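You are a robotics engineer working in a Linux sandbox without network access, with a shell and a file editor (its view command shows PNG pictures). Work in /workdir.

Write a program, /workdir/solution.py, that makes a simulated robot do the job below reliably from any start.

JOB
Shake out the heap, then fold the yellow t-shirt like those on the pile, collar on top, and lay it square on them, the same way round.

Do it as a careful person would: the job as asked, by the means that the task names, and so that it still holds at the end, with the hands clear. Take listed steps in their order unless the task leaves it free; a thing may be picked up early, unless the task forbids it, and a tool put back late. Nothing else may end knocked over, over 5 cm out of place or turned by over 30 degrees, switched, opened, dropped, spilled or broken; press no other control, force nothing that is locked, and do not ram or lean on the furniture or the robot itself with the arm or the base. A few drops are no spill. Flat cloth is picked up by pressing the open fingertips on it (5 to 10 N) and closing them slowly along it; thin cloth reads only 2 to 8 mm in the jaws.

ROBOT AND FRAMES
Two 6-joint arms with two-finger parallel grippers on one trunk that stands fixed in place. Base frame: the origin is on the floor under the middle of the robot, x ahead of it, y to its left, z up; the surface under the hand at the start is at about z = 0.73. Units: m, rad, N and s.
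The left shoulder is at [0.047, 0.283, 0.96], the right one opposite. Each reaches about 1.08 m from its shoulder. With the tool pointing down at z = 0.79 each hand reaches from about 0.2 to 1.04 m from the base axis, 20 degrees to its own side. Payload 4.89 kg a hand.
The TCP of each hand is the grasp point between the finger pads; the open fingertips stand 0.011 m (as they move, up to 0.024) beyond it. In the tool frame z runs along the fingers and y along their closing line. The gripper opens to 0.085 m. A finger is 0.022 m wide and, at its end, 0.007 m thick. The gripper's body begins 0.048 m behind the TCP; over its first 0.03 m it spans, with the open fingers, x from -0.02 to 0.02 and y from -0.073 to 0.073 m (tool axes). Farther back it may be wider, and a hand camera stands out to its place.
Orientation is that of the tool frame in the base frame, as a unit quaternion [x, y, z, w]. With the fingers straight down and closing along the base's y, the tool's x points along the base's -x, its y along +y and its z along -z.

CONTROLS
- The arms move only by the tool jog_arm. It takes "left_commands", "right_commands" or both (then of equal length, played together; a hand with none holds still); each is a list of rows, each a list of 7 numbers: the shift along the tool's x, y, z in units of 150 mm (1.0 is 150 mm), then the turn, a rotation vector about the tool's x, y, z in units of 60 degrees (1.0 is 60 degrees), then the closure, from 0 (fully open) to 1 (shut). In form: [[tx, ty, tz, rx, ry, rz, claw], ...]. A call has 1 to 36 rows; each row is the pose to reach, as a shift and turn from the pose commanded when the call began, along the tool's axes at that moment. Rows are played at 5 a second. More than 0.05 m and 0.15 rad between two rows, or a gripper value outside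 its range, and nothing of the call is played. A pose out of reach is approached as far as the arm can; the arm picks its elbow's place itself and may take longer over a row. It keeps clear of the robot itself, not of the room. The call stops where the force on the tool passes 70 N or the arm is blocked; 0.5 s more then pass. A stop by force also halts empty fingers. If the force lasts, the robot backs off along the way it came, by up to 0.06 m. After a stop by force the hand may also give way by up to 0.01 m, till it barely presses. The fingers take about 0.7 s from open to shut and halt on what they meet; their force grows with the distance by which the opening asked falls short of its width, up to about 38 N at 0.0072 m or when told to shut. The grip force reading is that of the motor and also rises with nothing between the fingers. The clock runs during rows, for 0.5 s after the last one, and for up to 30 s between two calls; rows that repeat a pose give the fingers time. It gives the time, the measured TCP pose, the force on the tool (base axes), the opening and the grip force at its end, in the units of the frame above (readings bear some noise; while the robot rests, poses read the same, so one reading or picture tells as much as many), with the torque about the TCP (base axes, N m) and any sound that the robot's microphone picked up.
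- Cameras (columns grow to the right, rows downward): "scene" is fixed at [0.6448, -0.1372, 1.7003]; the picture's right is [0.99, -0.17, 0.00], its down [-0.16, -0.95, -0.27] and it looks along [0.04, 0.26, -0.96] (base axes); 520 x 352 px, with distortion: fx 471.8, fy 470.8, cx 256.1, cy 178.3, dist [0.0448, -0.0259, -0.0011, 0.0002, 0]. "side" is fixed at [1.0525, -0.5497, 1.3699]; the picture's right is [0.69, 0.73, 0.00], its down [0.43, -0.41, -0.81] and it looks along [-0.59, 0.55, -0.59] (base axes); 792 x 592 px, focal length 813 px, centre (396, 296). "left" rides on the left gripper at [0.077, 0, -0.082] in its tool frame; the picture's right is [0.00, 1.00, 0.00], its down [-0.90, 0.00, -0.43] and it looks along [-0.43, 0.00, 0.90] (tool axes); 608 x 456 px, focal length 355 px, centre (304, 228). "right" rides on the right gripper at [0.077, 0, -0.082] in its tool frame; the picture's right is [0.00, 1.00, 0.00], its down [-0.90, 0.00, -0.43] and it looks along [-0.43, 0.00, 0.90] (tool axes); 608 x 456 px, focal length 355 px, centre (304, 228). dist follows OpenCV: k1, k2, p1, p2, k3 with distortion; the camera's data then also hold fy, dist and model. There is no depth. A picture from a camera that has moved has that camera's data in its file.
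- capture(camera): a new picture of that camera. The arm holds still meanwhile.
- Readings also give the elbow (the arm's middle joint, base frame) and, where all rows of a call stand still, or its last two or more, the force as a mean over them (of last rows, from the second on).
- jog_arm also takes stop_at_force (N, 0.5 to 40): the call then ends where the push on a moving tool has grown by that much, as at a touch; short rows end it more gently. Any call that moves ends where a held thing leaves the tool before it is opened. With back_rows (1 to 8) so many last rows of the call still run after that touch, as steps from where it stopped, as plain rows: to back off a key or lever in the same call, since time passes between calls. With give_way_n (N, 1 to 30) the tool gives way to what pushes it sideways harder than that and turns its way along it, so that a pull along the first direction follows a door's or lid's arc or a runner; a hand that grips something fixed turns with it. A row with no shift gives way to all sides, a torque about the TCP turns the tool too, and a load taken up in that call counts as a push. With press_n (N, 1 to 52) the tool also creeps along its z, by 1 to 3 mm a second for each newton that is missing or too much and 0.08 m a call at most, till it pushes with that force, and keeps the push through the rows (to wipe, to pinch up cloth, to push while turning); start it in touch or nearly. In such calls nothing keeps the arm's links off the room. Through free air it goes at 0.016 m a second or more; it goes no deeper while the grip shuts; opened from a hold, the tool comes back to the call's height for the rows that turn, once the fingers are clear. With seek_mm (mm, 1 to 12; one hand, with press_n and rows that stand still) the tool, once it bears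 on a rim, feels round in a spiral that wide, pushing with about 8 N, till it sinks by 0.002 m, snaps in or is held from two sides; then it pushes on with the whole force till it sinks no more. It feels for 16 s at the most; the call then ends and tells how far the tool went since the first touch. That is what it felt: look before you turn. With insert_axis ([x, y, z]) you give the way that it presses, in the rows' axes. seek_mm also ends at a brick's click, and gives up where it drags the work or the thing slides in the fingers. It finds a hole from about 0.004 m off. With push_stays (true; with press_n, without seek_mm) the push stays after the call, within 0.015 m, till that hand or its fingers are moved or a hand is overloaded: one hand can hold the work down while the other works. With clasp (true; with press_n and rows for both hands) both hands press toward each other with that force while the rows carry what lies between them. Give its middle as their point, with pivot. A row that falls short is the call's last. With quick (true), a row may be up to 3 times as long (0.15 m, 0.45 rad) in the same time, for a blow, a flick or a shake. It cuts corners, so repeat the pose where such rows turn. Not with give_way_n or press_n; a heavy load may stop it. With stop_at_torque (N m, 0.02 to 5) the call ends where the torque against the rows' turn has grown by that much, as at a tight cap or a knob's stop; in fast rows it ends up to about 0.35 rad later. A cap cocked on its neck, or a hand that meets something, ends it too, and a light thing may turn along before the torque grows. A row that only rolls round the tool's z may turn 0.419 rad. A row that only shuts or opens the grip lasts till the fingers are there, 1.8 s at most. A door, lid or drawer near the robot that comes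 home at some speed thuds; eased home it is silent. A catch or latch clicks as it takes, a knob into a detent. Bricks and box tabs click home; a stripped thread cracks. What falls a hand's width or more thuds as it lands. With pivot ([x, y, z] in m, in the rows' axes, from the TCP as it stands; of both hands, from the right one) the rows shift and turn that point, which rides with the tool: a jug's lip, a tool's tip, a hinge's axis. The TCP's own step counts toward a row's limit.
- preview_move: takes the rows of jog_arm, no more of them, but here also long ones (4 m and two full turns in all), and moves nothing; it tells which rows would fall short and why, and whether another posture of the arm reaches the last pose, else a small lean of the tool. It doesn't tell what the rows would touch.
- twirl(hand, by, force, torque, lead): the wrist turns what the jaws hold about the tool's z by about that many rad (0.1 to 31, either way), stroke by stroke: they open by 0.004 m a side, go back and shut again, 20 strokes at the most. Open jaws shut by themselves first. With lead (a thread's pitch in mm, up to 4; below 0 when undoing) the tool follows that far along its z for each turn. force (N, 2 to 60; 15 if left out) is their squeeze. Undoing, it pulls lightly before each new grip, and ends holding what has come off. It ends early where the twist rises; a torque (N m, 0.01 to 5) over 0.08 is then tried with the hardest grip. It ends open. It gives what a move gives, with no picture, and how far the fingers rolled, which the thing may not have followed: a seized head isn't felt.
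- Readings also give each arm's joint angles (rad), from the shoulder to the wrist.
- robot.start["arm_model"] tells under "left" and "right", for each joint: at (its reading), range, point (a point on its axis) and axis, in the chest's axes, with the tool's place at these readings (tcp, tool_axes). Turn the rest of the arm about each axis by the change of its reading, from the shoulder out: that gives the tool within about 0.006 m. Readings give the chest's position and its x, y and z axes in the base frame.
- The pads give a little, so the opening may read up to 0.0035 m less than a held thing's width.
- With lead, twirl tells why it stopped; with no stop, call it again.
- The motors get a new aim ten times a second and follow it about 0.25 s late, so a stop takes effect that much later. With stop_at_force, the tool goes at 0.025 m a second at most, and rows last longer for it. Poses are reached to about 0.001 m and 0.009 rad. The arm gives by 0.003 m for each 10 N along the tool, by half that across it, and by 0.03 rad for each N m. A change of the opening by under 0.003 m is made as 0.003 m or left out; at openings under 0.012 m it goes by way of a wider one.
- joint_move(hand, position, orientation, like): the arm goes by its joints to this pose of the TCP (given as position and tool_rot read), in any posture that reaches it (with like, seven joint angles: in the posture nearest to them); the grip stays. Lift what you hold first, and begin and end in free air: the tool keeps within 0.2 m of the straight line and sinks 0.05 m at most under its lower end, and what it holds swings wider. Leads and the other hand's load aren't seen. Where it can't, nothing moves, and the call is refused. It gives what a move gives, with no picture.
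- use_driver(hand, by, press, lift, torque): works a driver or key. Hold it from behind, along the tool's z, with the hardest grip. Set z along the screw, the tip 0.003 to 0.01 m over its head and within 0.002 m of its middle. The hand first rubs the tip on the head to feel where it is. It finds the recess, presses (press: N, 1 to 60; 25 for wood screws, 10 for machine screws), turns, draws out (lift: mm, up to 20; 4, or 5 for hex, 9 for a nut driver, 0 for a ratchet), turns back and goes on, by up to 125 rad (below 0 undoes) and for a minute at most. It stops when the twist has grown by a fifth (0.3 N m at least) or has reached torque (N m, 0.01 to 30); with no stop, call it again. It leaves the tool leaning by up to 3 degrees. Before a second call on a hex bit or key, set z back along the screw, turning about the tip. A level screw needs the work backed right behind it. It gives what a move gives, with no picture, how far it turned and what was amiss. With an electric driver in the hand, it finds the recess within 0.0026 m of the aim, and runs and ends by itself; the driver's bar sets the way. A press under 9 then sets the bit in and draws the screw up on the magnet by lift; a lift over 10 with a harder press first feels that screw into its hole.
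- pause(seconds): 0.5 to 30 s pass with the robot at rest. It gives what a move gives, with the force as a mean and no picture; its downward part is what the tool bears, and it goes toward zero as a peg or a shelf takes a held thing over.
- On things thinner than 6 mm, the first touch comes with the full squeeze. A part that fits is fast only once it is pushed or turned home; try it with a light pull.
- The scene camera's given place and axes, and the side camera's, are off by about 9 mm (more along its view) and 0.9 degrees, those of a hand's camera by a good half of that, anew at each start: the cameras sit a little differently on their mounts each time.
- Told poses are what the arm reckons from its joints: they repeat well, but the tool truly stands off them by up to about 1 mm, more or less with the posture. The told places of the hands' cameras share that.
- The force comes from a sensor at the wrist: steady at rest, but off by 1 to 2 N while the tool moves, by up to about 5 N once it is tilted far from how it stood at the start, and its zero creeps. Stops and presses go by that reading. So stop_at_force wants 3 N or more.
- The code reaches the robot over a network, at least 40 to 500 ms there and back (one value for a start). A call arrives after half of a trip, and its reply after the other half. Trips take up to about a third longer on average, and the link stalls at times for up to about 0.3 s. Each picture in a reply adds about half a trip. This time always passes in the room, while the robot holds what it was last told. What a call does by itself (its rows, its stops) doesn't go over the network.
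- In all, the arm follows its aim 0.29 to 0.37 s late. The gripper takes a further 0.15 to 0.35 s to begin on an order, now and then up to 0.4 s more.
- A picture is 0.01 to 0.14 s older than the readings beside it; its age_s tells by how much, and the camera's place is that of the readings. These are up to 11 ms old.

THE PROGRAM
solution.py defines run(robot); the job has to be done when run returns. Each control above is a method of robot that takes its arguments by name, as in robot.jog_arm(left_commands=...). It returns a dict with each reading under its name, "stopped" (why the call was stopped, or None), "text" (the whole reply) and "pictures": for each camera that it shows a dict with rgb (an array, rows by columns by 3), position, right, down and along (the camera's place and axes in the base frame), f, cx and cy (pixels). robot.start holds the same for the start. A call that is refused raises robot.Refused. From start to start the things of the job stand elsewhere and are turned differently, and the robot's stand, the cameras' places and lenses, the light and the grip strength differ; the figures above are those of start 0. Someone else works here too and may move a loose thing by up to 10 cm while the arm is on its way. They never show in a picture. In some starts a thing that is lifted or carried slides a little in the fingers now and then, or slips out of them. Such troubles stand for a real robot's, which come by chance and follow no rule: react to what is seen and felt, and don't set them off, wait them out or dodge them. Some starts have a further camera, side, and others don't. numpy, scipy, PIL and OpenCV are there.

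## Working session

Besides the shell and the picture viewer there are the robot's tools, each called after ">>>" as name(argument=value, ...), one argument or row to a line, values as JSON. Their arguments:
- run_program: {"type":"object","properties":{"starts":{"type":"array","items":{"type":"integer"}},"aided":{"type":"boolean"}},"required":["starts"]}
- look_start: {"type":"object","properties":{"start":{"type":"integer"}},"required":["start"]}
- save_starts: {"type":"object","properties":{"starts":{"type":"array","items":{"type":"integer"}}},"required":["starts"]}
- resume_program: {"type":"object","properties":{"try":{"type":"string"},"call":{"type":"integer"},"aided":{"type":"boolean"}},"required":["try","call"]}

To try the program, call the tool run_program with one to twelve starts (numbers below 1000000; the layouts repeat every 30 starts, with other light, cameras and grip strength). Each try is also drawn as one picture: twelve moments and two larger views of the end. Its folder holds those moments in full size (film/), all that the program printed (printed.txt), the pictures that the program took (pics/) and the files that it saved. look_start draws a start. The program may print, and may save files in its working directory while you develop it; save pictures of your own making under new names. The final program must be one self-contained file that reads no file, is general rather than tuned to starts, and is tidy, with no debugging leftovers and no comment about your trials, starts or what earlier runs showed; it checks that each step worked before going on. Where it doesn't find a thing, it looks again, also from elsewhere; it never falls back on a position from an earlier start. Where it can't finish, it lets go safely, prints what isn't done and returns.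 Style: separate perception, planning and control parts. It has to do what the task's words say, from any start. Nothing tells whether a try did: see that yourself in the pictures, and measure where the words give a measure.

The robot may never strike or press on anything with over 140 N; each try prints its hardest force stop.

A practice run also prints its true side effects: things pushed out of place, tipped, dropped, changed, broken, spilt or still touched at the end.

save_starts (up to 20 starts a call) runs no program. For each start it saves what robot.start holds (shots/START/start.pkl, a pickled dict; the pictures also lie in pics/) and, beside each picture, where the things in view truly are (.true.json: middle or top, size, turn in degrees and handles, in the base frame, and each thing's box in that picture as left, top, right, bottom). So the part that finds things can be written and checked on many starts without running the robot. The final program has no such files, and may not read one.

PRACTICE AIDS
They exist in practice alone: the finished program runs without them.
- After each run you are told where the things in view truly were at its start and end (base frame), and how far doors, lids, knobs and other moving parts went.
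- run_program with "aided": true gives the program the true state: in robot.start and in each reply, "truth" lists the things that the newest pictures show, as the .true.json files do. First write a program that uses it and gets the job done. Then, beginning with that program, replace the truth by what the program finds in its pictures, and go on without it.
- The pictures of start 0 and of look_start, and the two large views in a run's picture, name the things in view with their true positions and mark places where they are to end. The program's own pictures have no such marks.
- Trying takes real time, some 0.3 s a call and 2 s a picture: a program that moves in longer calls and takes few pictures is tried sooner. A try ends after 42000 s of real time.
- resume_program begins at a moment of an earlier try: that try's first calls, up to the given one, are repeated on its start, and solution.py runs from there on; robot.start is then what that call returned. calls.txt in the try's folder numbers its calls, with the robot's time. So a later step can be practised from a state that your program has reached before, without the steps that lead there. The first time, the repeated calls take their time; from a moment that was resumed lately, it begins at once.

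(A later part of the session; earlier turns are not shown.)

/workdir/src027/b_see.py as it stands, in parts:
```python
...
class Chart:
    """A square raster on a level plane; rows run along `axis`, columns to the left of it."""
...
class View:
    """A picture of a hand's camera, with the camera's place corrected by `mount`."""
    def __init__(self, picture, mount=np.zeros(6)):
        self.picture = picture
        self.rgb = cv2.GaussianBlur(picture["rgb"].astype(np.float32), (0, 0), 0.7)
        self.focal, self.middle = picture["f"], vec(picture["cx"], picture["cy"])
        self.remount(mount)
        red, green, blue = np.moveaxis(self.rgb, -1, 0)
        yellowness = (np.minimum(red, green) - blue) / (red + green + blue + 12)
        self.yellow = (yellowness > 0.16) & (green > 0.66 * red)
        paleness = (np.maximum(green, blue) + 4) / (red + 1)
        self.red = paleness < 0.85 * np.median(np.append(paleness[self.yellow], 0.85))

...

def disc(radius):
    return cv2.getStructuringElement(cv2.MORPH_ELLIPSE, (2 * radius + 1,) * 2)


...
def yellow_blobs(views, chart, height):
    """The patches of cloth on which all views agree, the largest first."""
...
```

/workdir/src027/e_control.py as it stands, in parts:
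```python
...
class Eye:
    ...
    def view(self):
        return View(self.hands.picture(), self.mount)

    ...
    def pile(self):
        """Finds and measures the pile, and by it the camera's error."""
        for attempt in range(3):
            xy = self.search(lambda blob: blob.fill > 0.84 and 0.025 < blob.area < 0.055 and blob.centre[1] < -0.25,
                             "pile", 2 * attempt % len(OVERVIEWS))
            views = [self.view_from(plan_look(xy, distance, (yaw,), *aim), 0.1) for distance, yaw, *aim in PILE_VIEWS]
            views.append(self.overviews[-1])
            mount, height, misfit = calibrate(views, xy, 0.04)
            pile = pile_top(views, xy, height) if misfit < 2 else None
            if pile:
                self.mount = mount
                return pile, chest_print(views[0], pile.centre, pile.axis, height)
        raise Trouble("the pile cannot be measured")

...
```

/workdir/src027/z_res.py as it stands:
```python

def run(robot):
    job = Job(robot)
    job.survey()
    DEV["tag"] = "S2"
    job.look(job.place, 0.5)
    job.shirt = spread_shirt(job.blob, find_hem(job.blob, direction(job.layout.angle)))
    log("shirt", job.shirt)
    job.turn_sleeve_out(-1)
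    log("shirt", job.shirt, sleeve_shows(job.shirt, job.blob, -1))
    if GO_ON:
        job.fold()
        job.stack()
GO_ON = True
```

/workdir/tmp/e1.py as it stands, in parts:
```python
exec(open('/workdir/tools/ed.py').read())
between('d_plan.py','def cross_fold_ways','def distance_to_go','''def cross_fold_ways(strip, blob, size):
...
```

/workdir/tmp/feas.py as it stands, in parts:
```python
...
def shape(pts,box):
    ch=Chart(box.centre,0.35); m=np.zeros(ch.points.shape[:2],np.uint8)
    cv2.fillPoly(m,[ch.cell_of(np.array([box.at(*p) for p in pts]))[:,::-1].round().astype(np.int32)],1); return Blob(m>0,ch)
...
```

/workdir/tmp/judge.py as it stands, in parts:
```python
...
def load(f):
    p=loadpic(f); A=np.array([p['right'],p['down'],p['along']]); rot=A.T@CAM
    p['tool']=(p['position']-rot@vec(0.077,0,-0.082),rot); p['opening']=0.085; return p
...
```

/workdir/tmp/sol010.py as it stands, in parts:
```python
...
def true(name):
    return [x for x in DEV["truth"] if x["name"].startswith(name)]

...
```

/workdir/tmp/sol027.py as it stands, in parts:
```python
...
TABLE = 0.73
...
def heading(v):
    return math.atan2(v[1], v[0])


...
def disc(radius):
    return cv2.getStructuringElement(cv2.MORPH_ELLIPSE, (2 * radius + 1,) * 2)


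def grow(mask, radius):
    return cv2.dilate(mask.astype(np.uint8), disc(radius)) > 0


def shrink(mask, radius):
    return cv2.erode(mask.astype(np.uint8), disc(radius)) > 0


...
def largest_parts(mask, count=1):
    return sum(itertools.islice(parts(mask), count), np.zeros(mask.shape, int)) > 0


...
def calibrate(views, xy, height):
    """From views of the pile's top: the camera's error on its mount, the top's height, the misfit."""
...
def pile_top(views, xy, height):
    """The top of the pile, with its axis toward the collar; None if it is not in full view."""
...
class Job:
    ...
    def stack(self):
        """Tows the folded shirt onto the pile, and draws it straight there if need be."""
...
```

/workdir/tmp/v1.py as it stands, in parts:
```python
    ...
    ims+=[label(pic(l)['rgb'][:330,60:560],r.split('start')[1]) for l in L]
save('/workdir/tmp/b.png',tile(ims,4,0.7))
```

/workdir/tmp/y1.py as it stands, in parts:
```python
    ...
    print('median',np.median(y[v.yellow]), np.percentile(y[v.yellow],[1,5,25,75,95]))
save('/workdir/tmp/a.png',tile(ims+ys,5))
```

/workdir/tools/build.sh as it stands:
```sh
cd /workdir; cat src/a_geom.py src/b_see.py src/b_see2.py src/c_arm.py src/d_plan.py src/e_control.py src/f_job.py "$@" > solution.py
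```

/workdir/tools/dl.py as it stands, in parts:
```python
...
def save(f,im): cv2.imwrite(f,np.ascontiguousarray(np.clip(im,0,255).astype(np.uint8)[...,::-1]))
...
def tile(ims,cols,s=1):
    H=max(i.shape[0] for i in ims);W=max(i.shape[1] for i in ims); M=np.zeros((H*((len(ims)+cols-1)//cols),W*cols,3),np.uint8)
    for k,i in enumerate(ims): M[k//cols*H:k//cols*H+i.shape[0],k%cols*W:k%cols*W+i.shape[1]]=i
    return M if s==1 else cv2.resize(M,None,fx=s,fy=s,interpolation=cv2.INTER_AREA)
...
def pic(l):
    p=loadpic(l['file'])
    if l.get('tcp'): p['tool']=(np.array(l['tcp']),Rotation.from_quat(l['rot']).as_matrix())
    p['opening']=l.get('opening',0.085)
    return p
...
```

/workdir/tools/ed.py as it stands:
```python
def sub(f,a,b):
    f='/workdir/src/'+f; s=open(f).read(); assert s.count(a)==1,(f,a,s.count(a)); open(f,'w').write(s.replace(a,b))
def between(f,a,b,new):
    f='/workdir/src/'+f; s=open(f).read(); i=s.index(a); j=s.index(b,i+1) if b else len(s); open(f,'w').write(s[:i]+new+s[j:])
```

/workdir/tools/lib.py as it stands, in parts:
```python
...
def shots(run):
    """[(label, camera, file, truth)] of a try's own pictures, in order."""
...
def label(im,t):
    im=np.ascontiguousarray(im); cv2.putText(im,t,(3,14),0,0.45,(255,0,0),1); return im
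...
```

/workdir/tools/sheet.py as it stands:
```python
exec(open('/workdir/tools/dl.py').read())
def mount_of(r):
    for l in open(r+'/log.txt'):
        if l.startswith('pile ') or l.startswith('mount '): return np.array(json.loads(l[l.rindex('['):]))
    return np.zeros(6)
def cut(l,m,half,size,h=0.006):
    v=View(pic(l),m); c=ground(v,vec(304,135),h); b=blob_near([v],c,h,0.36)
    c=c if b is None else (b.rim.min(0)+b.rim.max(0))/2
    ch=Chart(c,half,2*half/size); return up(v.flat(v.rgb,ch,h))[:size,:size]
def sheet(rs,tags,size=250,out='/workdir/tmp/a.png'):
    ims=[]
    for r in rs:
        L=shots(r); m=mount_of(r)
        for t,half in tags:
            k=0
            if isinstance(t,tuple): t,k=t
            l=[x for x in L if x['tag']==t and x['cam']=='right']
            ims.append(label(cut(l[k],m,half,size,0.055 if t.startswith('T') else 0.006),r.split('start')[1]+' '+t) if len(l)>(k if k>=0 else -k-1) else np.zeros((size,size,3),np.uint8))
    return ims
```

>>> save_starts(
  starts=[7000,7001,7002,7003,7004,7005,7006,7007,7008,7009,7010,7011,7012,7013,7014,7015,7016,7017,7018,7019],
)

```text
shots/7000: start.pkl, pics/000_scene.true.json, pics/000_right.true.json, pics/000_left.true.json, pics/000_side.true.json
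shots/7001: start.pkl, pics/000_scene.true.json, pics/000_right.true.json, pics/000_left.true.json, pics/000_side.true.json
shots/7002: start.pkl, pics/000_scene.true.json, pics/000_right.true.json, pics/000_left.true.json, pics/000_side.true.json
shots/7003: start.pkl, pics/000_scene.true.json, pics/000_right.true.json, pics/000_left.true.json, pics/000_side.true.json
shots/7004: start.pkl, pics/000_scene.true.json, pics/000_right.true.json, pics/000_left.true.json, pics/000_side.true.json
shots/7005: start.pkl, pics/000_scene.true.json, pics/000_right.true.json, pics/000_left.true.json, pics/000_side.true.json
shots/7006: start.pkl, pics/000_scene.true.json, pics/000_right.true.json, pics/000_left.true.json, pics/000_side.true.json
shots/7007: start.pkl, pics/000_scene.true.json, pics/000_right.true.json, pics/000_left.true.json, pics/000_side.true.json
shots/7008: start.pkl, pics/000_scene.true.json, pics/000_right.true.json, pics/000_left.true.json, pics/000_side.true.json
shots/7009: start.pkl, pics/000_scene.true.json, pics/000_right.true.json, pics/000_left.true.json, pics/000_side.true.json
shots/7010: start.pkl, pics/000_scene.true.json, pics/000_right.true.json, pics/000_left.true.json, pics/000_side.true.json
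shots/7011: start.pkl, pics/000_scene.true.json, pics/000_right.true.json, pics/000_left.true.json, pics/000_side.true.json
shots/7012: start.pkl, pics/000_scene.true.json, pics/000_right.true.json, pics/000_left.true.json, pics/000_side.true.json
shots/7013: start.pkl, pics/000_scene.true.json, pics/000_right.true.json, pics/000_left.true.json, pics/000_side.true.json
shots/7014: start.pkl, pics/000_scene.true.json, pics/000_right.true.json, pics/000_left.true.json, pics/000_side.true.json
shots/7015: start.pkl, pics/000_scene.true.json, pics/000_right.true.json, pics/000_left.true.json, pics/000_side.true.json
shots/7016: start.pkl, pics/000_scene.true.json, pics/000_right.true.json, pics/000_left.true.json, pics/000_side.true.json
shots/7017: start.pkl, pics/000_scene.true.json, pics/000_right.true.json, pics/000_left.true.json, pics/000_side.true.json
shots/7018: start.pkl, pics/000_scene.true.json, pics/000_right.true.json, pics/000_left.true.json, pics/000_side.true.json
shots/7019: start.pkl, pics/000_scene.true.json, pics/000_right.true.json, pics/000_left.true.json, pics/000_side.true.json
```

>>> save_starts(
  starts=[7020,7021,7022,7023,7024,7025,7026,7027,7028,7029,7030,7031,7032,7033,7034,7035,7036,7037,7038,4042],
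)

```text
shots/7020: start.pkl, pics/000_scene.true.json, pics/000_right.true.json, pics/000_left.true.json, pics/000_side.true.json
shots/7021: start.pkl, pics/000_scene.true.json, pics/000_right.true.json, pics/000_left.true.json, pics/000_side.true.json
shots/7022: start.pkl, pics/000_scene.true.json, pics/000_right.true.json, pics/000_left.true.json, pics/000_side.true.json
shots/7023: start.pkl, pics/000_scene.true.json, pics/000_right.true.json, pics/000_left.true.json, pics/000_side.true.json
shots/7024: start.pkl, pics/000_scene.true.json, pics/000_right.true.json, pics/000_left.true.json, pics/000_side.true.json
shots/7025: start.pkl, pics/000_scene.true.json, pics/000_right.true.json, pics/000_left.true.json, pics/000_side.true.json
shots/7026: start.pkl, pics/000_scene.true.json, pics/000_right.true.json, pics/000_left.true.json, pics/000_side.true.json
shots/7027: start.pkl, pics/000_scene.true.json, pics/000_right.true.json, pics/000_left.true.json, pics/000_side.true.json
shots/7028: start.pkl, pics/000_scene.true.json, pics/000_right.true.json, pics/000_left.true.json, pics/000_side.true.json
shots/7029: start.pkl, pics/000_scene.true.json, pics/000_right.true.json, pics/000_left.true.json, pics/000_side.true.json
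shots/7030: start.pkl, pics/000_scene.true.json, pics/000_right.true.json, pics/000_left.true.json, pics/000_side.true.json
shots/7031: start.pkl, pics/000_scene.true.json, pics/000_right.true.json, pics/000_left.true.json, pics/000_side.true.json
shots/7032: start.pkl, pics/000_scene.true.json, pics/000_right.true.json, pics/000_left.true.json, pics/000_side.true.json
shots/7033: start.pkl, pics/000_scene.true.json, pics/000_right.true.json, pics/000_left.true.json, pics/000_side.true.json
shots/7034: start.pkl, pics/000_scene.true.json, pics/000_right.true.json, pics/000_left.true.json, pics/000_side.true.json
shots/7035: start.pkl, pics/000_scene.true.json, pics/000_right.true.json, pics/000_left.true.json, pics/000_side.true.json
shots/7036: start.pkl, pics/000_scene.true.json, pics/000_right.true.json, pics/000_left.true.json, pics/000_side.true.json
shots/7037: start.pkl, pics/000_scene.true.json, pics/000_right.true.json, pics/000_left.true.json, pics/000_side.true.json
shots/7038: start.pkl, pics/000_scene.true.json, pics/000_right.true.json, pics/000_left.true.json, pics/000_side.true.json
shots/4042: start.pkl, pics/000_scene.true.json, pics/000_right.true.json, pics/000_left.true.json, pics/000_side.true.json
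```

```bash
cd /workdir; cat > tmp/y2.py <<'EOF'
exec(open('/workdir/tools/dl.py').read())
rows=[]
for d in sorted(glob.glob('/workdir/shots/*'),key=lambda s:int(s.split('/')[-1])):
    for cam in ('left','right'):
        rgb=cv2.GaussianBlur(cv2.imread(f'{d}/pics/000_{cam}.png')[...,::-1].astype(np.float32),(0,0),0.7)
        r,g,b=np.moveaxis(rgb,-1,0); y=(np.minimum(r,g)-b)/(r+g+b+12)
        ok=g>0.66*r
        m=shrink((y>0.15)&ok,2)
        cloth=np.median(y[m]) if m.sum()>300 else np.nan
        bg=~grow((y>0.15)&ok,6)&ok
        rows.append((int(d.split('/')[-1]),cam,cloth,np.percentile(y[m],2) if m.sum()>300 else np.nan,np.median(y[bg]),np.percentile(y[bg],99),np.percentile(y[bg],99.9),m.sum()))
A=np.array([r[2:] for r in rows],float)
for k,n in enumerate(('cloth','cloth2%','bg','bg99','bg99.9')): print(n,np.nanpercentile(A[:,k],[0,2,10,50,90,98,100]).round(3))
for r in sorted([r for r in rows if r[2]==r[2]],key=lambda r:r[2])[:12]: print(r[0],r[1],np.round(r[2:],3))
print()
for r in sorted(rows,key=lambda r:-r[5])[:12]: print(r[0],r[1],np.round(r[2:],3))
EOF
python3 tmp/y2.py
```

```text
cloth [0.163 0.201 0.207 0.215 0.222 0.227 0.231]
cloth2% [0.153 0.158 0.164 0.173 0.187 0.192 0.194]
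bg [-0.047 -0.036 -0.018  0.035  0.081  0.087  0.1  ]
bg99 [-0.025  0.011  0.031  0.095  0.11   0.117  0.119]
bg99.9 [-0.014  0.034  0.081  0.116  0.14   0.143  0.144]
7009 left [1.630e-01 1.540e-01 8.700e-02 1.190e-01 1.410e-01 2.036e+03]
7021 left [2.010e-01 1.610e-01 6.100e-02 8.400e-02 1.180e-01 7.254e+03]
7013 left [2.010e-01 1.650e-01 4.400e-02 9.200e-02 1.050e-01 5.555e+03]
6 left [2.0100e-01 1.6200e-01 4.8000e-02 9.9000e-02 1.3900e-01 2.4223e+04]
7024 left [2.0200e-01 1.6300e-01 5.9000e-02 8.6000e-02 1.0100e-01 1.3217e+04]
7021 right [ 2.0200e-01  1.7100e-01 -3.5000e-02  7.0000e-02  8.7000e-02  2.9784e+04]
11 left [2.030e-01 1.640e-01 6.900e-02 9.200e-02 1.210e-01 4.437e+03]
4042 left [2.0400e-01 1.6300e-01 6.3000e-02 1.1200e-01 1.3200e-01 1.1134e+04]
7031 left [2.0500e-01 1.6500e-01 6.4000e-02 9.3000e-02 1.2200e-01 1.0324e+04]
4042 right [ 2.050e-01  1.740e-01 -4.700e-02 -2.500e-02 -1.400e-02  9.932e+03]
16 left [2.050e-01 1.630e-01 6.400e-02 9.600e-02 1.440e-01 1.911e+04]
11 right [ 2.0500e-01  1.6500e-01 -7.0000e-03  8.2000e-02  1.0200e-01  1.8211e+04]

7009 left [1.630e-01 1.540e-01 8.700e-02 1.190e-01 1.410e-01 2.036e+03]
7018 left [2.310e-01 1.650e-01 7.200e-02 1.180e-01 1.270e-01 1.213e+04]
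10 left [2.2700e-01 1.7800e-01 1.0000e-01 1.1800e-01 1.4000e-01 1.3574e+04]
24 left [2.2500e-01 1.8200e-01 5.7000e-02 1.1700e-01 1.3800e-01 1.3624e+04]
7017 left [2.200e-01 1.530e-01 8.600e-02 1.150e-01 1.390e-01 5.883e+03]
7003 left [2.2100e-01 1.7400e-01 8.1000e-02 1.1500e-01 1.4100e-01 1.3465e+04]
26 left [2.1600e-01 1.7700e-01 8.5000e-02 1.1400e-01 1.4100e-01 2.1136e+04]
7015 left [2.2100e-01 1.7200e-01 8.6000e-02 1.1300e-01 1.4300e-01 1.2179e+04]
1 left [2.250e-01 1.770e-01 9.200e-02 1.120e-01 1.360e-01 1.183e+04]
122 left [2.180e-01 1.730e-01 7.500e-02 1.120e-01 1.270e-01 9.856e+03]
4042 left [2.0400e-01 1.6300e-01 6.3000e-02 1.1200e-01 1.3200e-01 1.1134e+04]
7035 left [2.1900e-01 1.7200e-01 8.2000e-02 1.1200e-01 1.4100e-01 1.9155e+04]
```

```bash
cd /workdir; cat > tmp/y3.py <<'EOF'
exec(open('/workdir/tools/dl.py').read())
H=np.zeros((2,200,200))
ims=[]
for d in sorted(glob.glob('/workdir/shots/*'),key=lambda s:int(s.split('/')[-1])):
    for cam in ('left','right'):
        rgb=cv2.GaussianBlur(cv2.imread(f'{d}/pics/000_{cam}.png')[...,::-1].astype(np.float32),(0,0),0.7)
        r,g,b=np.moveaxis(rgb,-1,0); s=r+g+b+12; y=(np.minimum(r,g)-b)/s; o=(r-g)/s
        ok=g>0.66*r
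        m=shrink(largest_parts((y>0.15)&ok),2)
        bg=~grow(m,10)
        for k,mm in enumerate((m,bg)):
            H[k]+=np.histogram2d(y[mm],o[mm],200,[(-0.1,0.3),(-0.15,0.25)])[0]
        if (d.endswith('/7009') or d.endswith('/7017') or d.endswith('/10') ) and cam=='left':
            ims+= [rgb, cv2.applyColorMap(np.clip(y/0.3*255,0,255).astype(np.uint8),cv2.COLORMAP_JET)[...,::-1]]
L=np.log1p(H)/np.log1p(H).max()*255
im=cv2.resize(np.stack([L[0],L[1],L[1]*0],-1)[::-1],(456,456),interpolation=cv2.INTER_NEAREST)
im=np.ascontiguousarray(im.astype(np.uint8))
for v in (0,0.05,0.1,0.16,0.2):
    p=int(456-(v+0.1)/0.4*456); cv2.line(im,(0,p),(456,p),(90,90,255),1); cv2.putText(im,str(v),(0,p),0,0.4,(255,255,255))
for v in (0,0.05,0.1):
    p=int((v+0.15)/0.4*456); cv2.line(im,(p,0),(p,456),(90,90,255),1); cv2.putText(im,str(v),(p,450),0,0.4,(255,255,255))
save('/workdir/tmp/a.png',tile(ims[0::2]+[im]+ims[1::2],4,0.7))
save('/workdir/tmp/b.png',cv2.resize(im,None,fx=1.6,fy=1.6))
EOF
python3 tmp/y3.py
```

```text
(no output)
```

View /workdir/tmp/a.png

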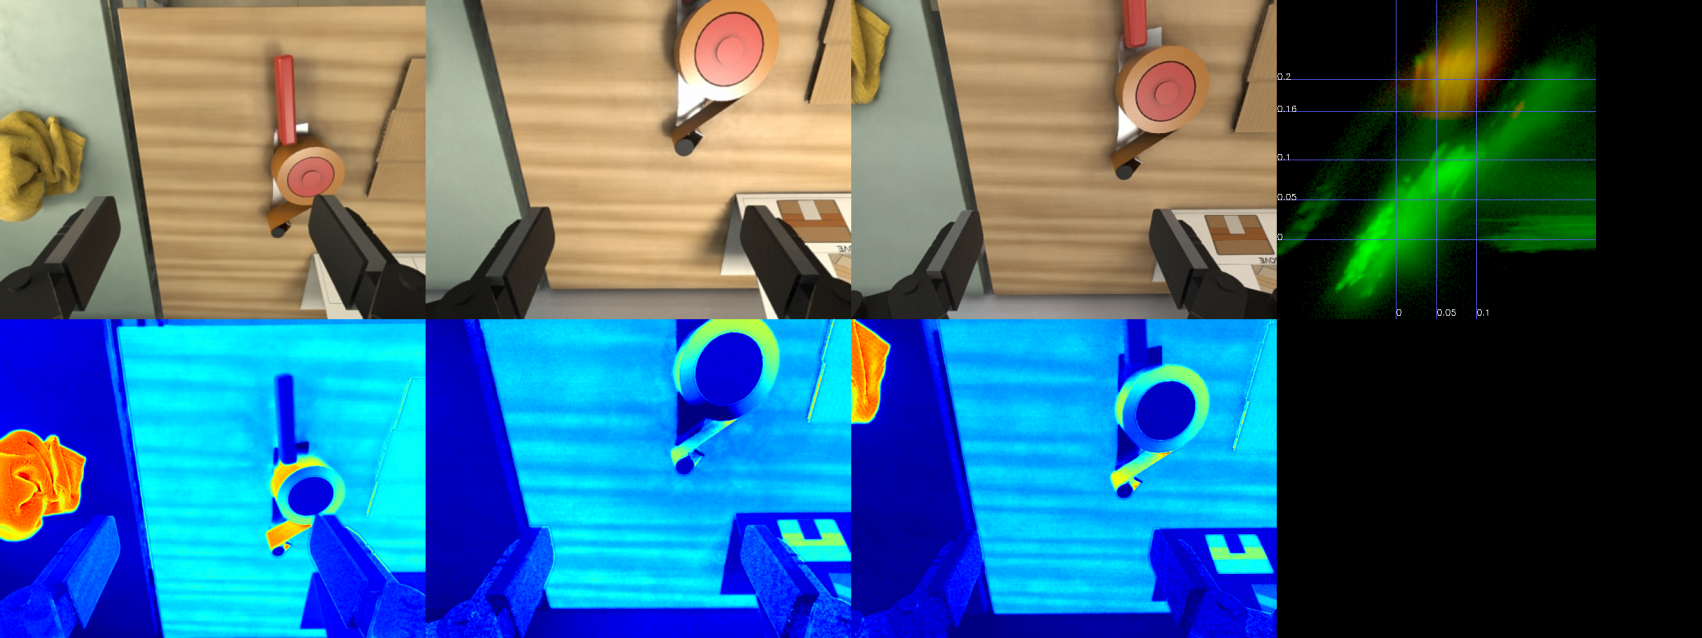

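View /workdir/tmp/b.png

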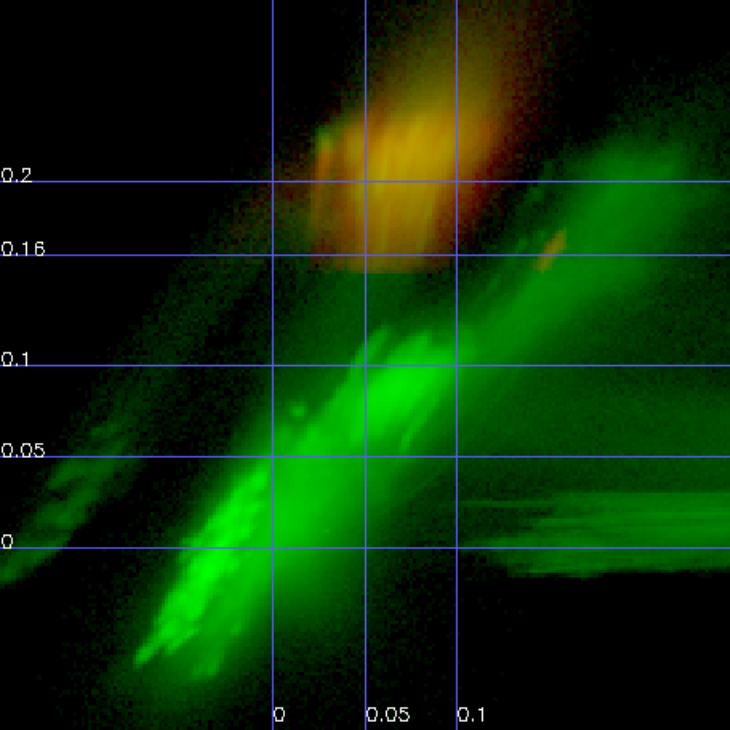

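```bash
cd /workdir; cat > tmp/y4.py <<'EOF'
exec(open('/workdir/tools/sheet.py').read())
def old(rgb):
    red, green, blue = np.moveaxis(rgb, -1, 0)
    yellowness = (np.minimum(red, green) - blue) / (red + green + blue + 12)
    return (yellowness > 0.16) & (green > 0.66 * red)
def new(rgb):
    red, green, blue = np.moveaxis(rgb, -1, 0)
    yellowness, redness = np.array([np.minimum(red, green) - blue, red - green]) / (red + green + blue + 12)
    nearby = cv2.dilate(cv2.GaussianBlur(yellowness, (0, 0), 1.5), disc(5))
    paled = (yellowness > np.maximum(0.8 * nearby, 0.1)) & (yellowness > redness + 0.075)
    return ((yellowness > 0.16) | paled) & (green > 0.66 * red)
out=[]
for f in sorted(glob.glob('/workdir/shots/*/pics/000_left.png')+glob.glob('/workdir/shots/*/pics/000_right.png')+glob.glob('/workdir/runs/*/pics/*_right.png')):
    rgb=cv2.GaussianBlur(cv2.imread(f)[...,::-1].astype(np.float32),(0,0),0.7)
    a,b=old(rgb),new(rgb)
    extra=b&~a
    out.append((int(extra.sum()),int((extra&~grow(a,3)).sum()),int(shrink(extra,1).sum()),f,rgb,a,extra))
out.sort(key=lambda o:-o[1])
for o in out[:14]: print(o[:4])
print('median extra',np.median([o[0] for o in out]))
ims=[]
for o in out[:8]:
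    im=o[4].copy(); im[o[6]]=(255,0,255); ims.append(label(im,o[3][9:]))
save('/workdir/tmp/a.png',tile(ims,4,0.7))
EOF
python3 tmp/y4.py; ls runs/028_start4042/pics runs/029_start3012/pics | grep png | tr '\n' ' '
```

```text
(2704, 700, 1363, '/workdir/runs/030_start4042/pics/066_right.png')
(478, 437, 129, '/workdir/shots/7033/pics/000_right.png')
(296, 197, 22, '/workdir/shots/2/pics/000_right.png')
(669, 171, 322, '/workdir/shots/16/pics/000_left.png')
(177, 133, 8, '/workdir/shots/7037/pics/000_right.png')
(127, 103, 1, '/workdir/shots/7018/pics/000_left.png')
(574, 94, 202, '/workdir/shots/6/pics/000_left.png')
(140, 91, 21, '/workdir/shots/92/pics/000_right.png')
(142, 73, 7, '/workdir/shots/7026/pics/000_right.png')
(293, 52, 72, '/workdir/shots/7010/pics/000_right.png')
(789, 50, 154, '/workdir/runs/030_start4042/pics/068_right.png')
(63, 49, 0, '/workdir/shots/7015/pics/000_right.png')
(227, 48, 99, '/workdir/shots/7020/pics/000_left.png')
(361, 45, 91, '/workdir/shots/13/pics/000_left.png')
median extra 68.0
088_right.png 090_right.png 
```

View /workdir/tmp/a.png

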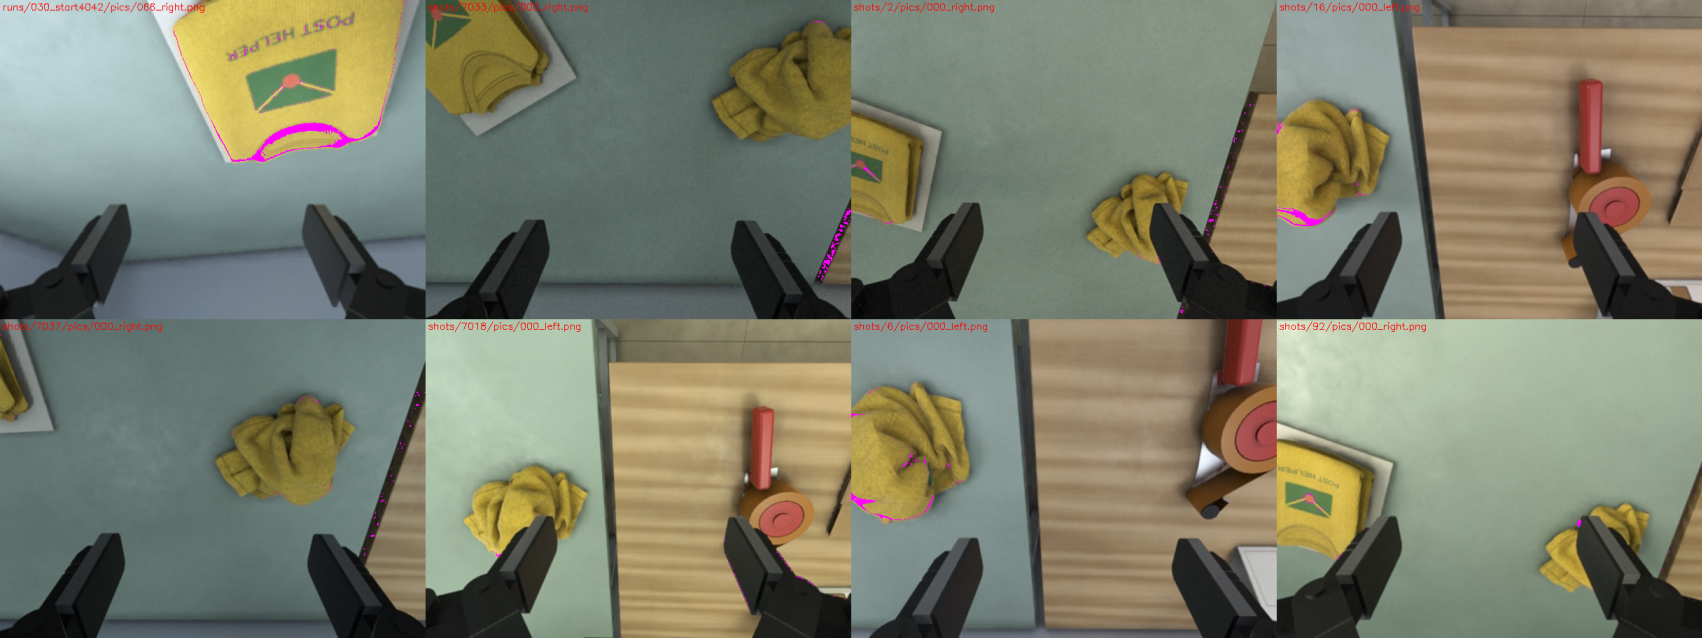

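```bash
cd /workdir; python3 - <<'EOF'
exec(open('/workdir/tools/ed.py').read())
sub('b_see.py','''        red, green, blue = np.moveaxis(self.rgb, -1, 0)
        yellowness = (np.minimum(red, green) - blue) / (red + green + blue + 12)
        self.yellow = (yellowness > 0.16) & (green > 0.66 * red)
        paleness''','''        self.yellow = yellow_cloth(self.rgb)
        red, green, blue = np.moveaxis(self.rgb, -1, 0)
        paleness''')
sub('b_see.py','''def disc(radius):''','''def yellow_cloth(rgb):
    """The strongly yellow pixels, and the bright ones that glare has paled but that are less red than wood."""
    red, green, blue = np.moveaxis(rgb, -1, 0)
    yellowness, redness = np.array([np.minimum(red, green) - blue, red - green]) / (red + green + blue + 12)
    strongest_near = cv2.dilate(cv2.GaussianBlur(yellowness, (0, 0), 1.5), disc(5))
    paled = (yellowness > np.maximum(0.8 * strongest_near, 0.1)) & (yellowness > redness + 0.075) & (green > 90)
    return ((yellowness > 0.16) | paled) & (green > 0.66 * red)


def disc(radius):''')
EOF
cat > tmp/y5.py <<'EOF'
exec(open('/workdir/tools/sheet.py').read())
r='/workdir/runs/030_start4042'
L=shots(r)
V=[View(pic(l)) for l in L[:5]]; views=V[1:5]+[V[0]]
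b=[b for b in yellow_blobs([V[0]],Chart((0.7,-0.3),0.85,0.004),0.03) if b.fill>0.84 and 0.025<b.area<0.055 and b.centre[1]<-0.25][0]
m,h,mis=calibrate(views,b.centre,0.04)
for name,vs in (('all',views),('steep',[views[0],views[3],views[4]]),('no1',[views[0]]+views[2:]),('first',views[:1])):
    P=pile_top(vs,b.centre,h); print(name,P.centre.round(4),round(P.length,4),round(P.width,4),round(math.degrees(heading(P.axis)),1))
n=0
for f in sorted(glob.glob('/workdir/shots/*/pics/000_left.png')+glob.glob('/workdir/shots/*/pics/000_right.png')):
    rgb=cv2.GaussianBlur(cv2.imread(f)[...,::-1].astype(np.float32),(0,0),0.7)
    red, green, blue = np.moveaxis(rgb, -1, 0)
    a=((np.minimum(red, green) - blue) / (red + green + blue + 12)>0.16)&(green>0.66*red)
    e=(yellow_cloth(rgb)&~grow(a,8)).sum()
    if e>3: print(f,e)
EOF
python3 tmp/y5.py; cat runs/027_start4042/printed.txt; tail -30 runs/029_start3012/printed.txt; wc -l runs/029_start3012/calls.txt; ls runs/029_start3012/film runs/029_start3012/pics
```

```text
all [ 0.428  -0.6882] 0.2142 0.1771 1.4
steep [ 0.428  -0.6882] 0.2142 0.1771 1.4
no1 [ 0.428  -0.6882] 0.2142 0.1771 1.4
first [ 0.428  -0.6877] 0.215 0.1802 1.3
/workdir/shots/20/pics/000_right.png 7
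/workdir/shots/32/pics/000_right.png 6
/workdir/shots/7010/pics/000_right.png 4
/workdir/shots/7013/pics/000_right.png 6
/workdir/shots/7015/pics/000_right.png 17
/workdir/shots/7027/pics/000_right.png 7
/workdir/shots/7030/pics/000_right.png 10
/workdir/shots/92/pics/000_right.png 27
The shirt lies folded on the pile.
67 runs/029_start3012/calls.txt
runs/029_start3012/film:
00_0s.png
01_15s.png
02_30s.png
03_41s.png
04_53s.png
05_69s.png
06_90s.png
07_106s.png
08_126s.png
09_149s.png
10_174s.png
11_189s.png

runs/029_start3012/pics:
090_right.json
090_right.png
```

```bash
cd /workdir; python3 - <<'EOF'
exec(open('/workdir/tools/ed.py').read())
sub('f_job.py' if 'pile = pile_top(views, xy, height)' in open('/workdir/src/f_job.py').read() else 'e_control.py','''            pile = pile_top(views, xy, height) if misfit < 2 else None
''','''            steep = [view for view in views if view.position[2] > TABLE + 0.33]
            pile = pile_top(steep, xy, height) if misfit < 2 else None
''')
EOF
cat > tmp/y6.py <<'EOF'
exec(open('/workdir/tools/dl.py').read())
# heights and slants of the pile views over all layouts
for d in range(30):
    T=[t for t in json.load(open(f'/workdir/shots/{d}/pics/000_scene.true.json')) ] if 0 else None
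    J=json.load(open(f'/workdir/shots/{d}/pics/000_scene.true.json'))
    if d==0: print(str(J)[:900])
    break
EOF
python3 tmp/y6.py; cat runs/029_start3012/calls.txt | cut -c1-120 | tail -30
```

```text
{'time_s': 0.0, 'things': [{'name': 'yellow t-shirt', 'centre': [0.791, -0.098, 0.762], 'corners': [[0.717, -0.013, 0.733], [0.792, -0.225, 0.738], [0.867, -0.175, 0.732], [0.762, 0.02, 0.733]], 'top_z': 0.841, 'own_corners': [[0.716, -0.073, 0.731], [0.786, -0.092, 0.731], [0.801, -0.208, 0.731], [0.769, -0.006, 0.731]], 'lies_open': 0.2, 'neck': [0.861, -0.15, 0.735], 'box': [282, 215, 379, 334]}, {'name': 'red tape gun', 'centre': [0.756, 0.374, 0.759], 'size': [0.307, 0.125, 0.058], 'yaw': 10.0, 'tilt': 0, 'foot_top_z': [0.73, 0.788], 'handles': [[0.667, 0.341, 0.759]], 'box': [206, 23, 345, 95]}]}
38 110.6 s jog_arm
39 110.9 s capture
40 118.2 s jog_arm
41 122.7 s jog_arm
42 126.4 s jog_arm
43 126.7 s capture
44 132.3 s jog_arm
45 132.6 s capture
46 139.6 s jog_arm
47 145.9 s jog_arm
48 149.4 s jog_arm
49 149.7 s capture
50 154.9 s jog_arm
51 155.2 s capture
52 160.4 s jog_arm
53 160.7 s capture
54 164.4 s jog_arm
55 164.8 s capture
56 168.8 s jog_arm
57 174.5 s jog_arm
58 174.8 s capture
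59 177.2 s jog_arm
60 177.6 s capture
61 179.4 s jog_arm
62 179.7 s capture
63 181.6 s jog_arm
64 181.9 s capture
65 185.6 s jog_arm
66 188.6 s jog_arm
67 188.9 s capture
```

View /workdir/runs/027_start3012/film.png

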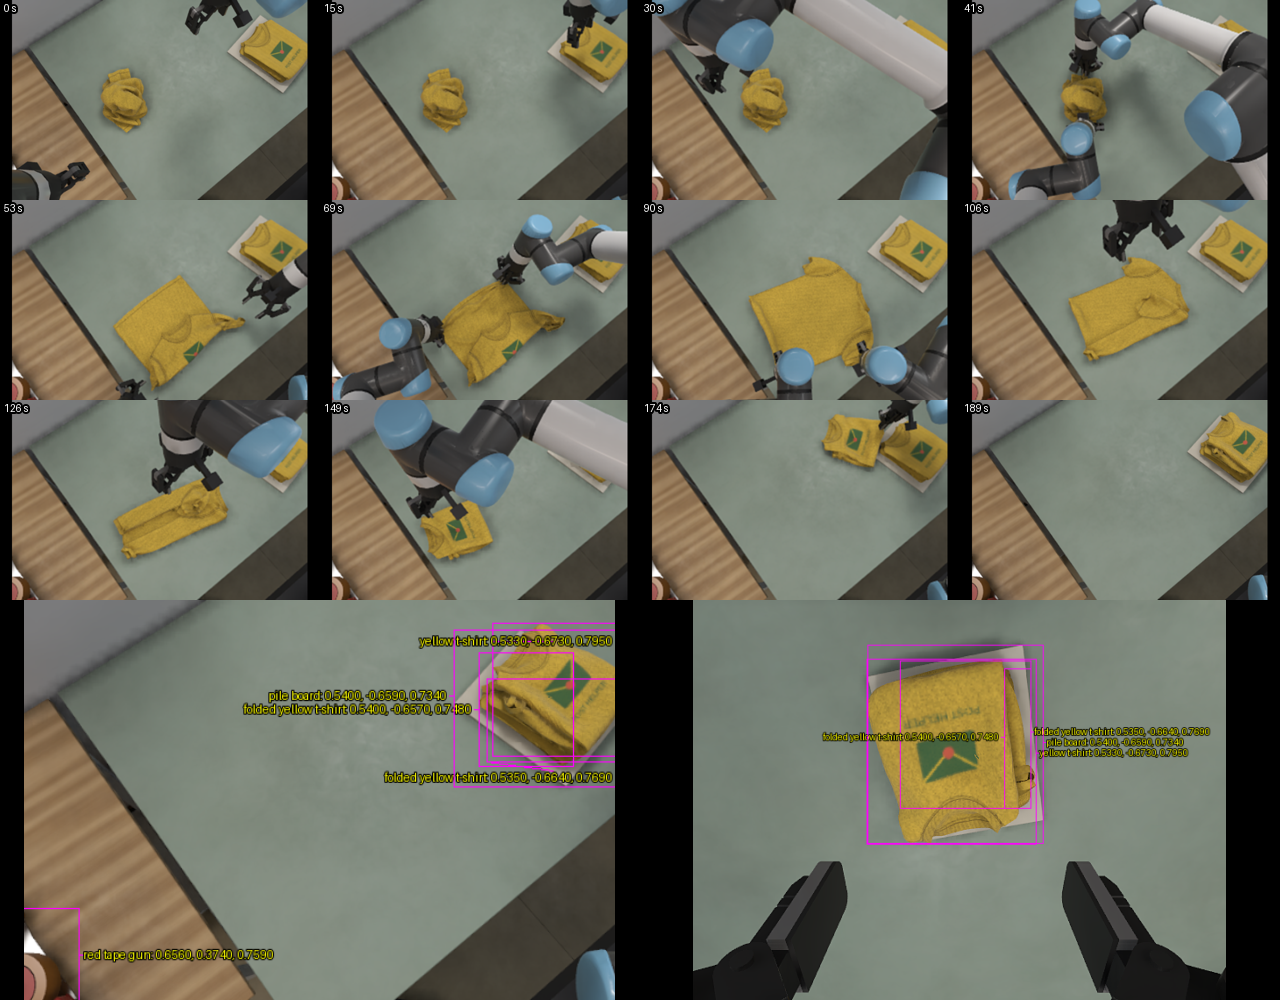

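```bash
cd /workdir; python3 - <<'EOF'
exec(open('/workdir/tools/dl.py').read())
ims=[]
for f in ('06_90s','07_106s','08_126s','09_149s'):
    im=cv2.imread(f'/workdir/runs/029_start3012/film/{f}.png')[...,::-1]; H,W=im.shape[:2]
    c=im[int(.25*H):int(.9*H),int(.2*W):int(.7*W)]; ims.append(label(cv2.resize(c,(480,int(480*c.shape[0]/c.shape[1])),interpolation=cv2.INTER_CUBIC),f))
im=cv2.imread('/workdir/runs/029_start3012/pics/090_right.png')[...,::-1]; ims.append(cv2.resize(im[20:310,150:480],(480,422),interpolation=cv2.INTER_CUBIC))
save('/workdir/tmp/a.png',tile(ims,3))
EOF
cat src/z_dev.py src/z_vars.py src/z_res.py
```

```text
import json, time
IDS = {5654: 0, 6040: 1, 5521: 2, 6331: 3, 6543: 4, 5426: 5, 6374: 6, 6185: 7, 5497: 8, 6056: 9, 6564: 10, 6791: 11, 6858: 12, 5162: 13, 6817: 14, 5617: 15, 6449: 16, 6005: 17, 5604: 18, 5408: 19, 5510: 20, 5704: 21, 5434: 22, 6013: 23, 6452: 24, 5969: 25, 5997: 26, 6542: 27, 4992: 28, 6894: 29}
DEV = dict(calls=0, t=time.time(), tag="survey", pics=0)
def start_id(robot):
    x = robot.start["left_position"][0] * 1e4
    for n, xy in {32: (0.5437, 0.1351), 62: (0.5566, 0.0644), 92: (0.5556, 0.0675), 122: (0.5734, 0.1614)}.items():
        if length(vec(*robot.start["left_position"][:2]) - xy) < 0.0006: return n
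    return IDS[min(IDS, key=lambda k: abs(k - x))]
def show(v):
    if isinstance(v, Box): return "%s %.4f %.4f %.4f %.4f" % (np.round(v.centre, 4).tolist(), heading(v.axis), v.length, v.width, v.height)
    return np.round(v, 4).tolist() if isinstance(v, (np.ndarray, float)) else v
def log(*a):
    with open("log.txt", "a") as f:
        print(*map(show, a), file=f)
def hook(owner, name, before=None, after=None):
    old = globals()[name] if owner is None else getattr(owner, name)
    def new(*a, **k):
        if isinstance(before, str): DEV["tag"] = before
        elif before: before(*a, **k)
        r = old(*a, **k)
        if after: after(r, *a, **k)
        return r
    if owner is None: globals()[name] = new
    else: setattr(owner, name, new)
def log_move(_, h, part, options):
    DEV["calls"] += 1
    r = h.reading
    notes = sorted({l for l in r["text"].split("\n") if not l.startswith(("left_", "right_", "clock", "chest", "left joints", "right joints"))})
    log("#%d t=%.1f %s %d rows %.0fs" % (DEV["calls"], r["clock"], DEV["tag"], len(next(iter(part.values()))), time.time() - DEV["t"]),
        *["%s%s f%s o%.4f" % (s[0], np.round(h.measured(s, w[-1])[:6], 3).tolist(), np.round(r[s + "_contact_force"], 0).tolist(), r[s + "_opening"]) for s, w in part.items()], *notes)
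    if DEV["tag"] == "T" and "right" in part and part["right"][0, SHUT]: log("rows", part["right"][:, :6].round(3))
    DEV["t"] = time.time()
def log_picture(r, rd):
    DEV["calls"] += 1
    DEV["pics"] += 1
    t = [x for x in r.get("truth") or [] if x["name"].startswith("yellow")]
    log("#%d PIC %d %s" % (DEV["calls"], DEV["pics"], DEV["tag"]), json.dumps({k: t[0][k] for k in ("lies_open", "top_z") if k in t[0]}) if t else "")
    with open("pics.jsonl", "a") as f:
        print(json.dumps(dict(call=DEV["calls"], cam="right", tag=DEV["tag"], truth=r.get("truth"), tcp=list(rd["right_position"]), rot=list(rd["right_tool_rot"]), opening=rd["right_opening"])), file=f)
def dev_picture(self):
    reply = self.robot.capture(camera="right")
    log_picture(reply, self.reading)
    return {**reply["pictures"]["right"], "tool": frames(self.measured("right", self.now["right"])), "opening": self.reading["right_opening"]}
Hands.picture = dev_picture
hook(Hands, "jog", after=log_move)
hook(Eye, "pile", after=lambda r, e, *a: log("pile", r[0], e.mount))
hook(Layout, "__init__", after=lambda r, l, t, p: (DEV.update(layout=l), log("table", t[:, 0].min(), t[:, 1].max(), l.line, l.foot, l.angle, l.pull)))
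hook(Job, "shake", "heap")
hook(None, "shake_ways", "S1")
hook(None, "spread_ways", "S2")
hook(None, "side_fold_ways", lambda s, b, sign, *a: DEV.update(tag="F1" if sign < 0 else "F2"), lambda r, s, b, sign, *a: log("shirt", s, b.area, len(r), [round(extent(s, b, u, sign), 3) for u in (-0.18, -0.1, 0, 0.1, 0.15)]))
hook(None, "cross_fold_ways", "X", lambda r, s, b, *a: log("strip", s, b.fill))
hook(None, "outline_shift", after=lambda r, *a: log("shift", r))
hook(None, "dot_bearing", after=lambda r, v, g, d, e: log("bearing", r and r - e))
hook(Tow, "__init__", after=lambda r, t, k, p, s: log("tow", s, t.steering.round(2), off_square(t.outcome, p), wrap(heading(t.outcome.axis) - heading(p.axis))))
hook(Job, "confirm_pile", "P")
hook(Job, "measure_packet", "K", lambda r, j, *a: log("packet", r[0], r[1], j.blob.fill))
hook(Job, "tow", "T")
hook(Job, "find_packet", "L", lambda r, j, *a: log("laid", r[0], j.pile.local(r[0].centre), wrap(heading(r[0].axis) - heading(j.pile.axis)), off_square(r[0], j.pile), r[1]))
def last_looks(_, job):
    DEV["tag"] = "E"
    job.eye.view_from(plan_look(job.pile.centre, 0.4, (0.0,), 0.45), -0.5)
    job.eye.view_from(plan_look(job.pile.centre, 0.35, (-1.57,), 0.5), -0.5)
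plain_stack = Job.stack
def dev_stack(job):
    try: plain_stack(job)
    finally: last_looks(None, job)
Job.stack = dev_stack
def choose(robot):
    var = VARS.get(start_id(robot), {})
    log("variant", var)
    globals().update(var)
hook(None, "run", choose)
VARS = {}

def run(robot):
    job = Job(robot)
    job.survey()
    DEV["tag"] = "F2"
    job.look(job.place, 0.36, 0.006)
    job.shirt = straight_sides(job.blob.rim, -direction(job.layout.angle))
    log("packet", job.fold_end())
```

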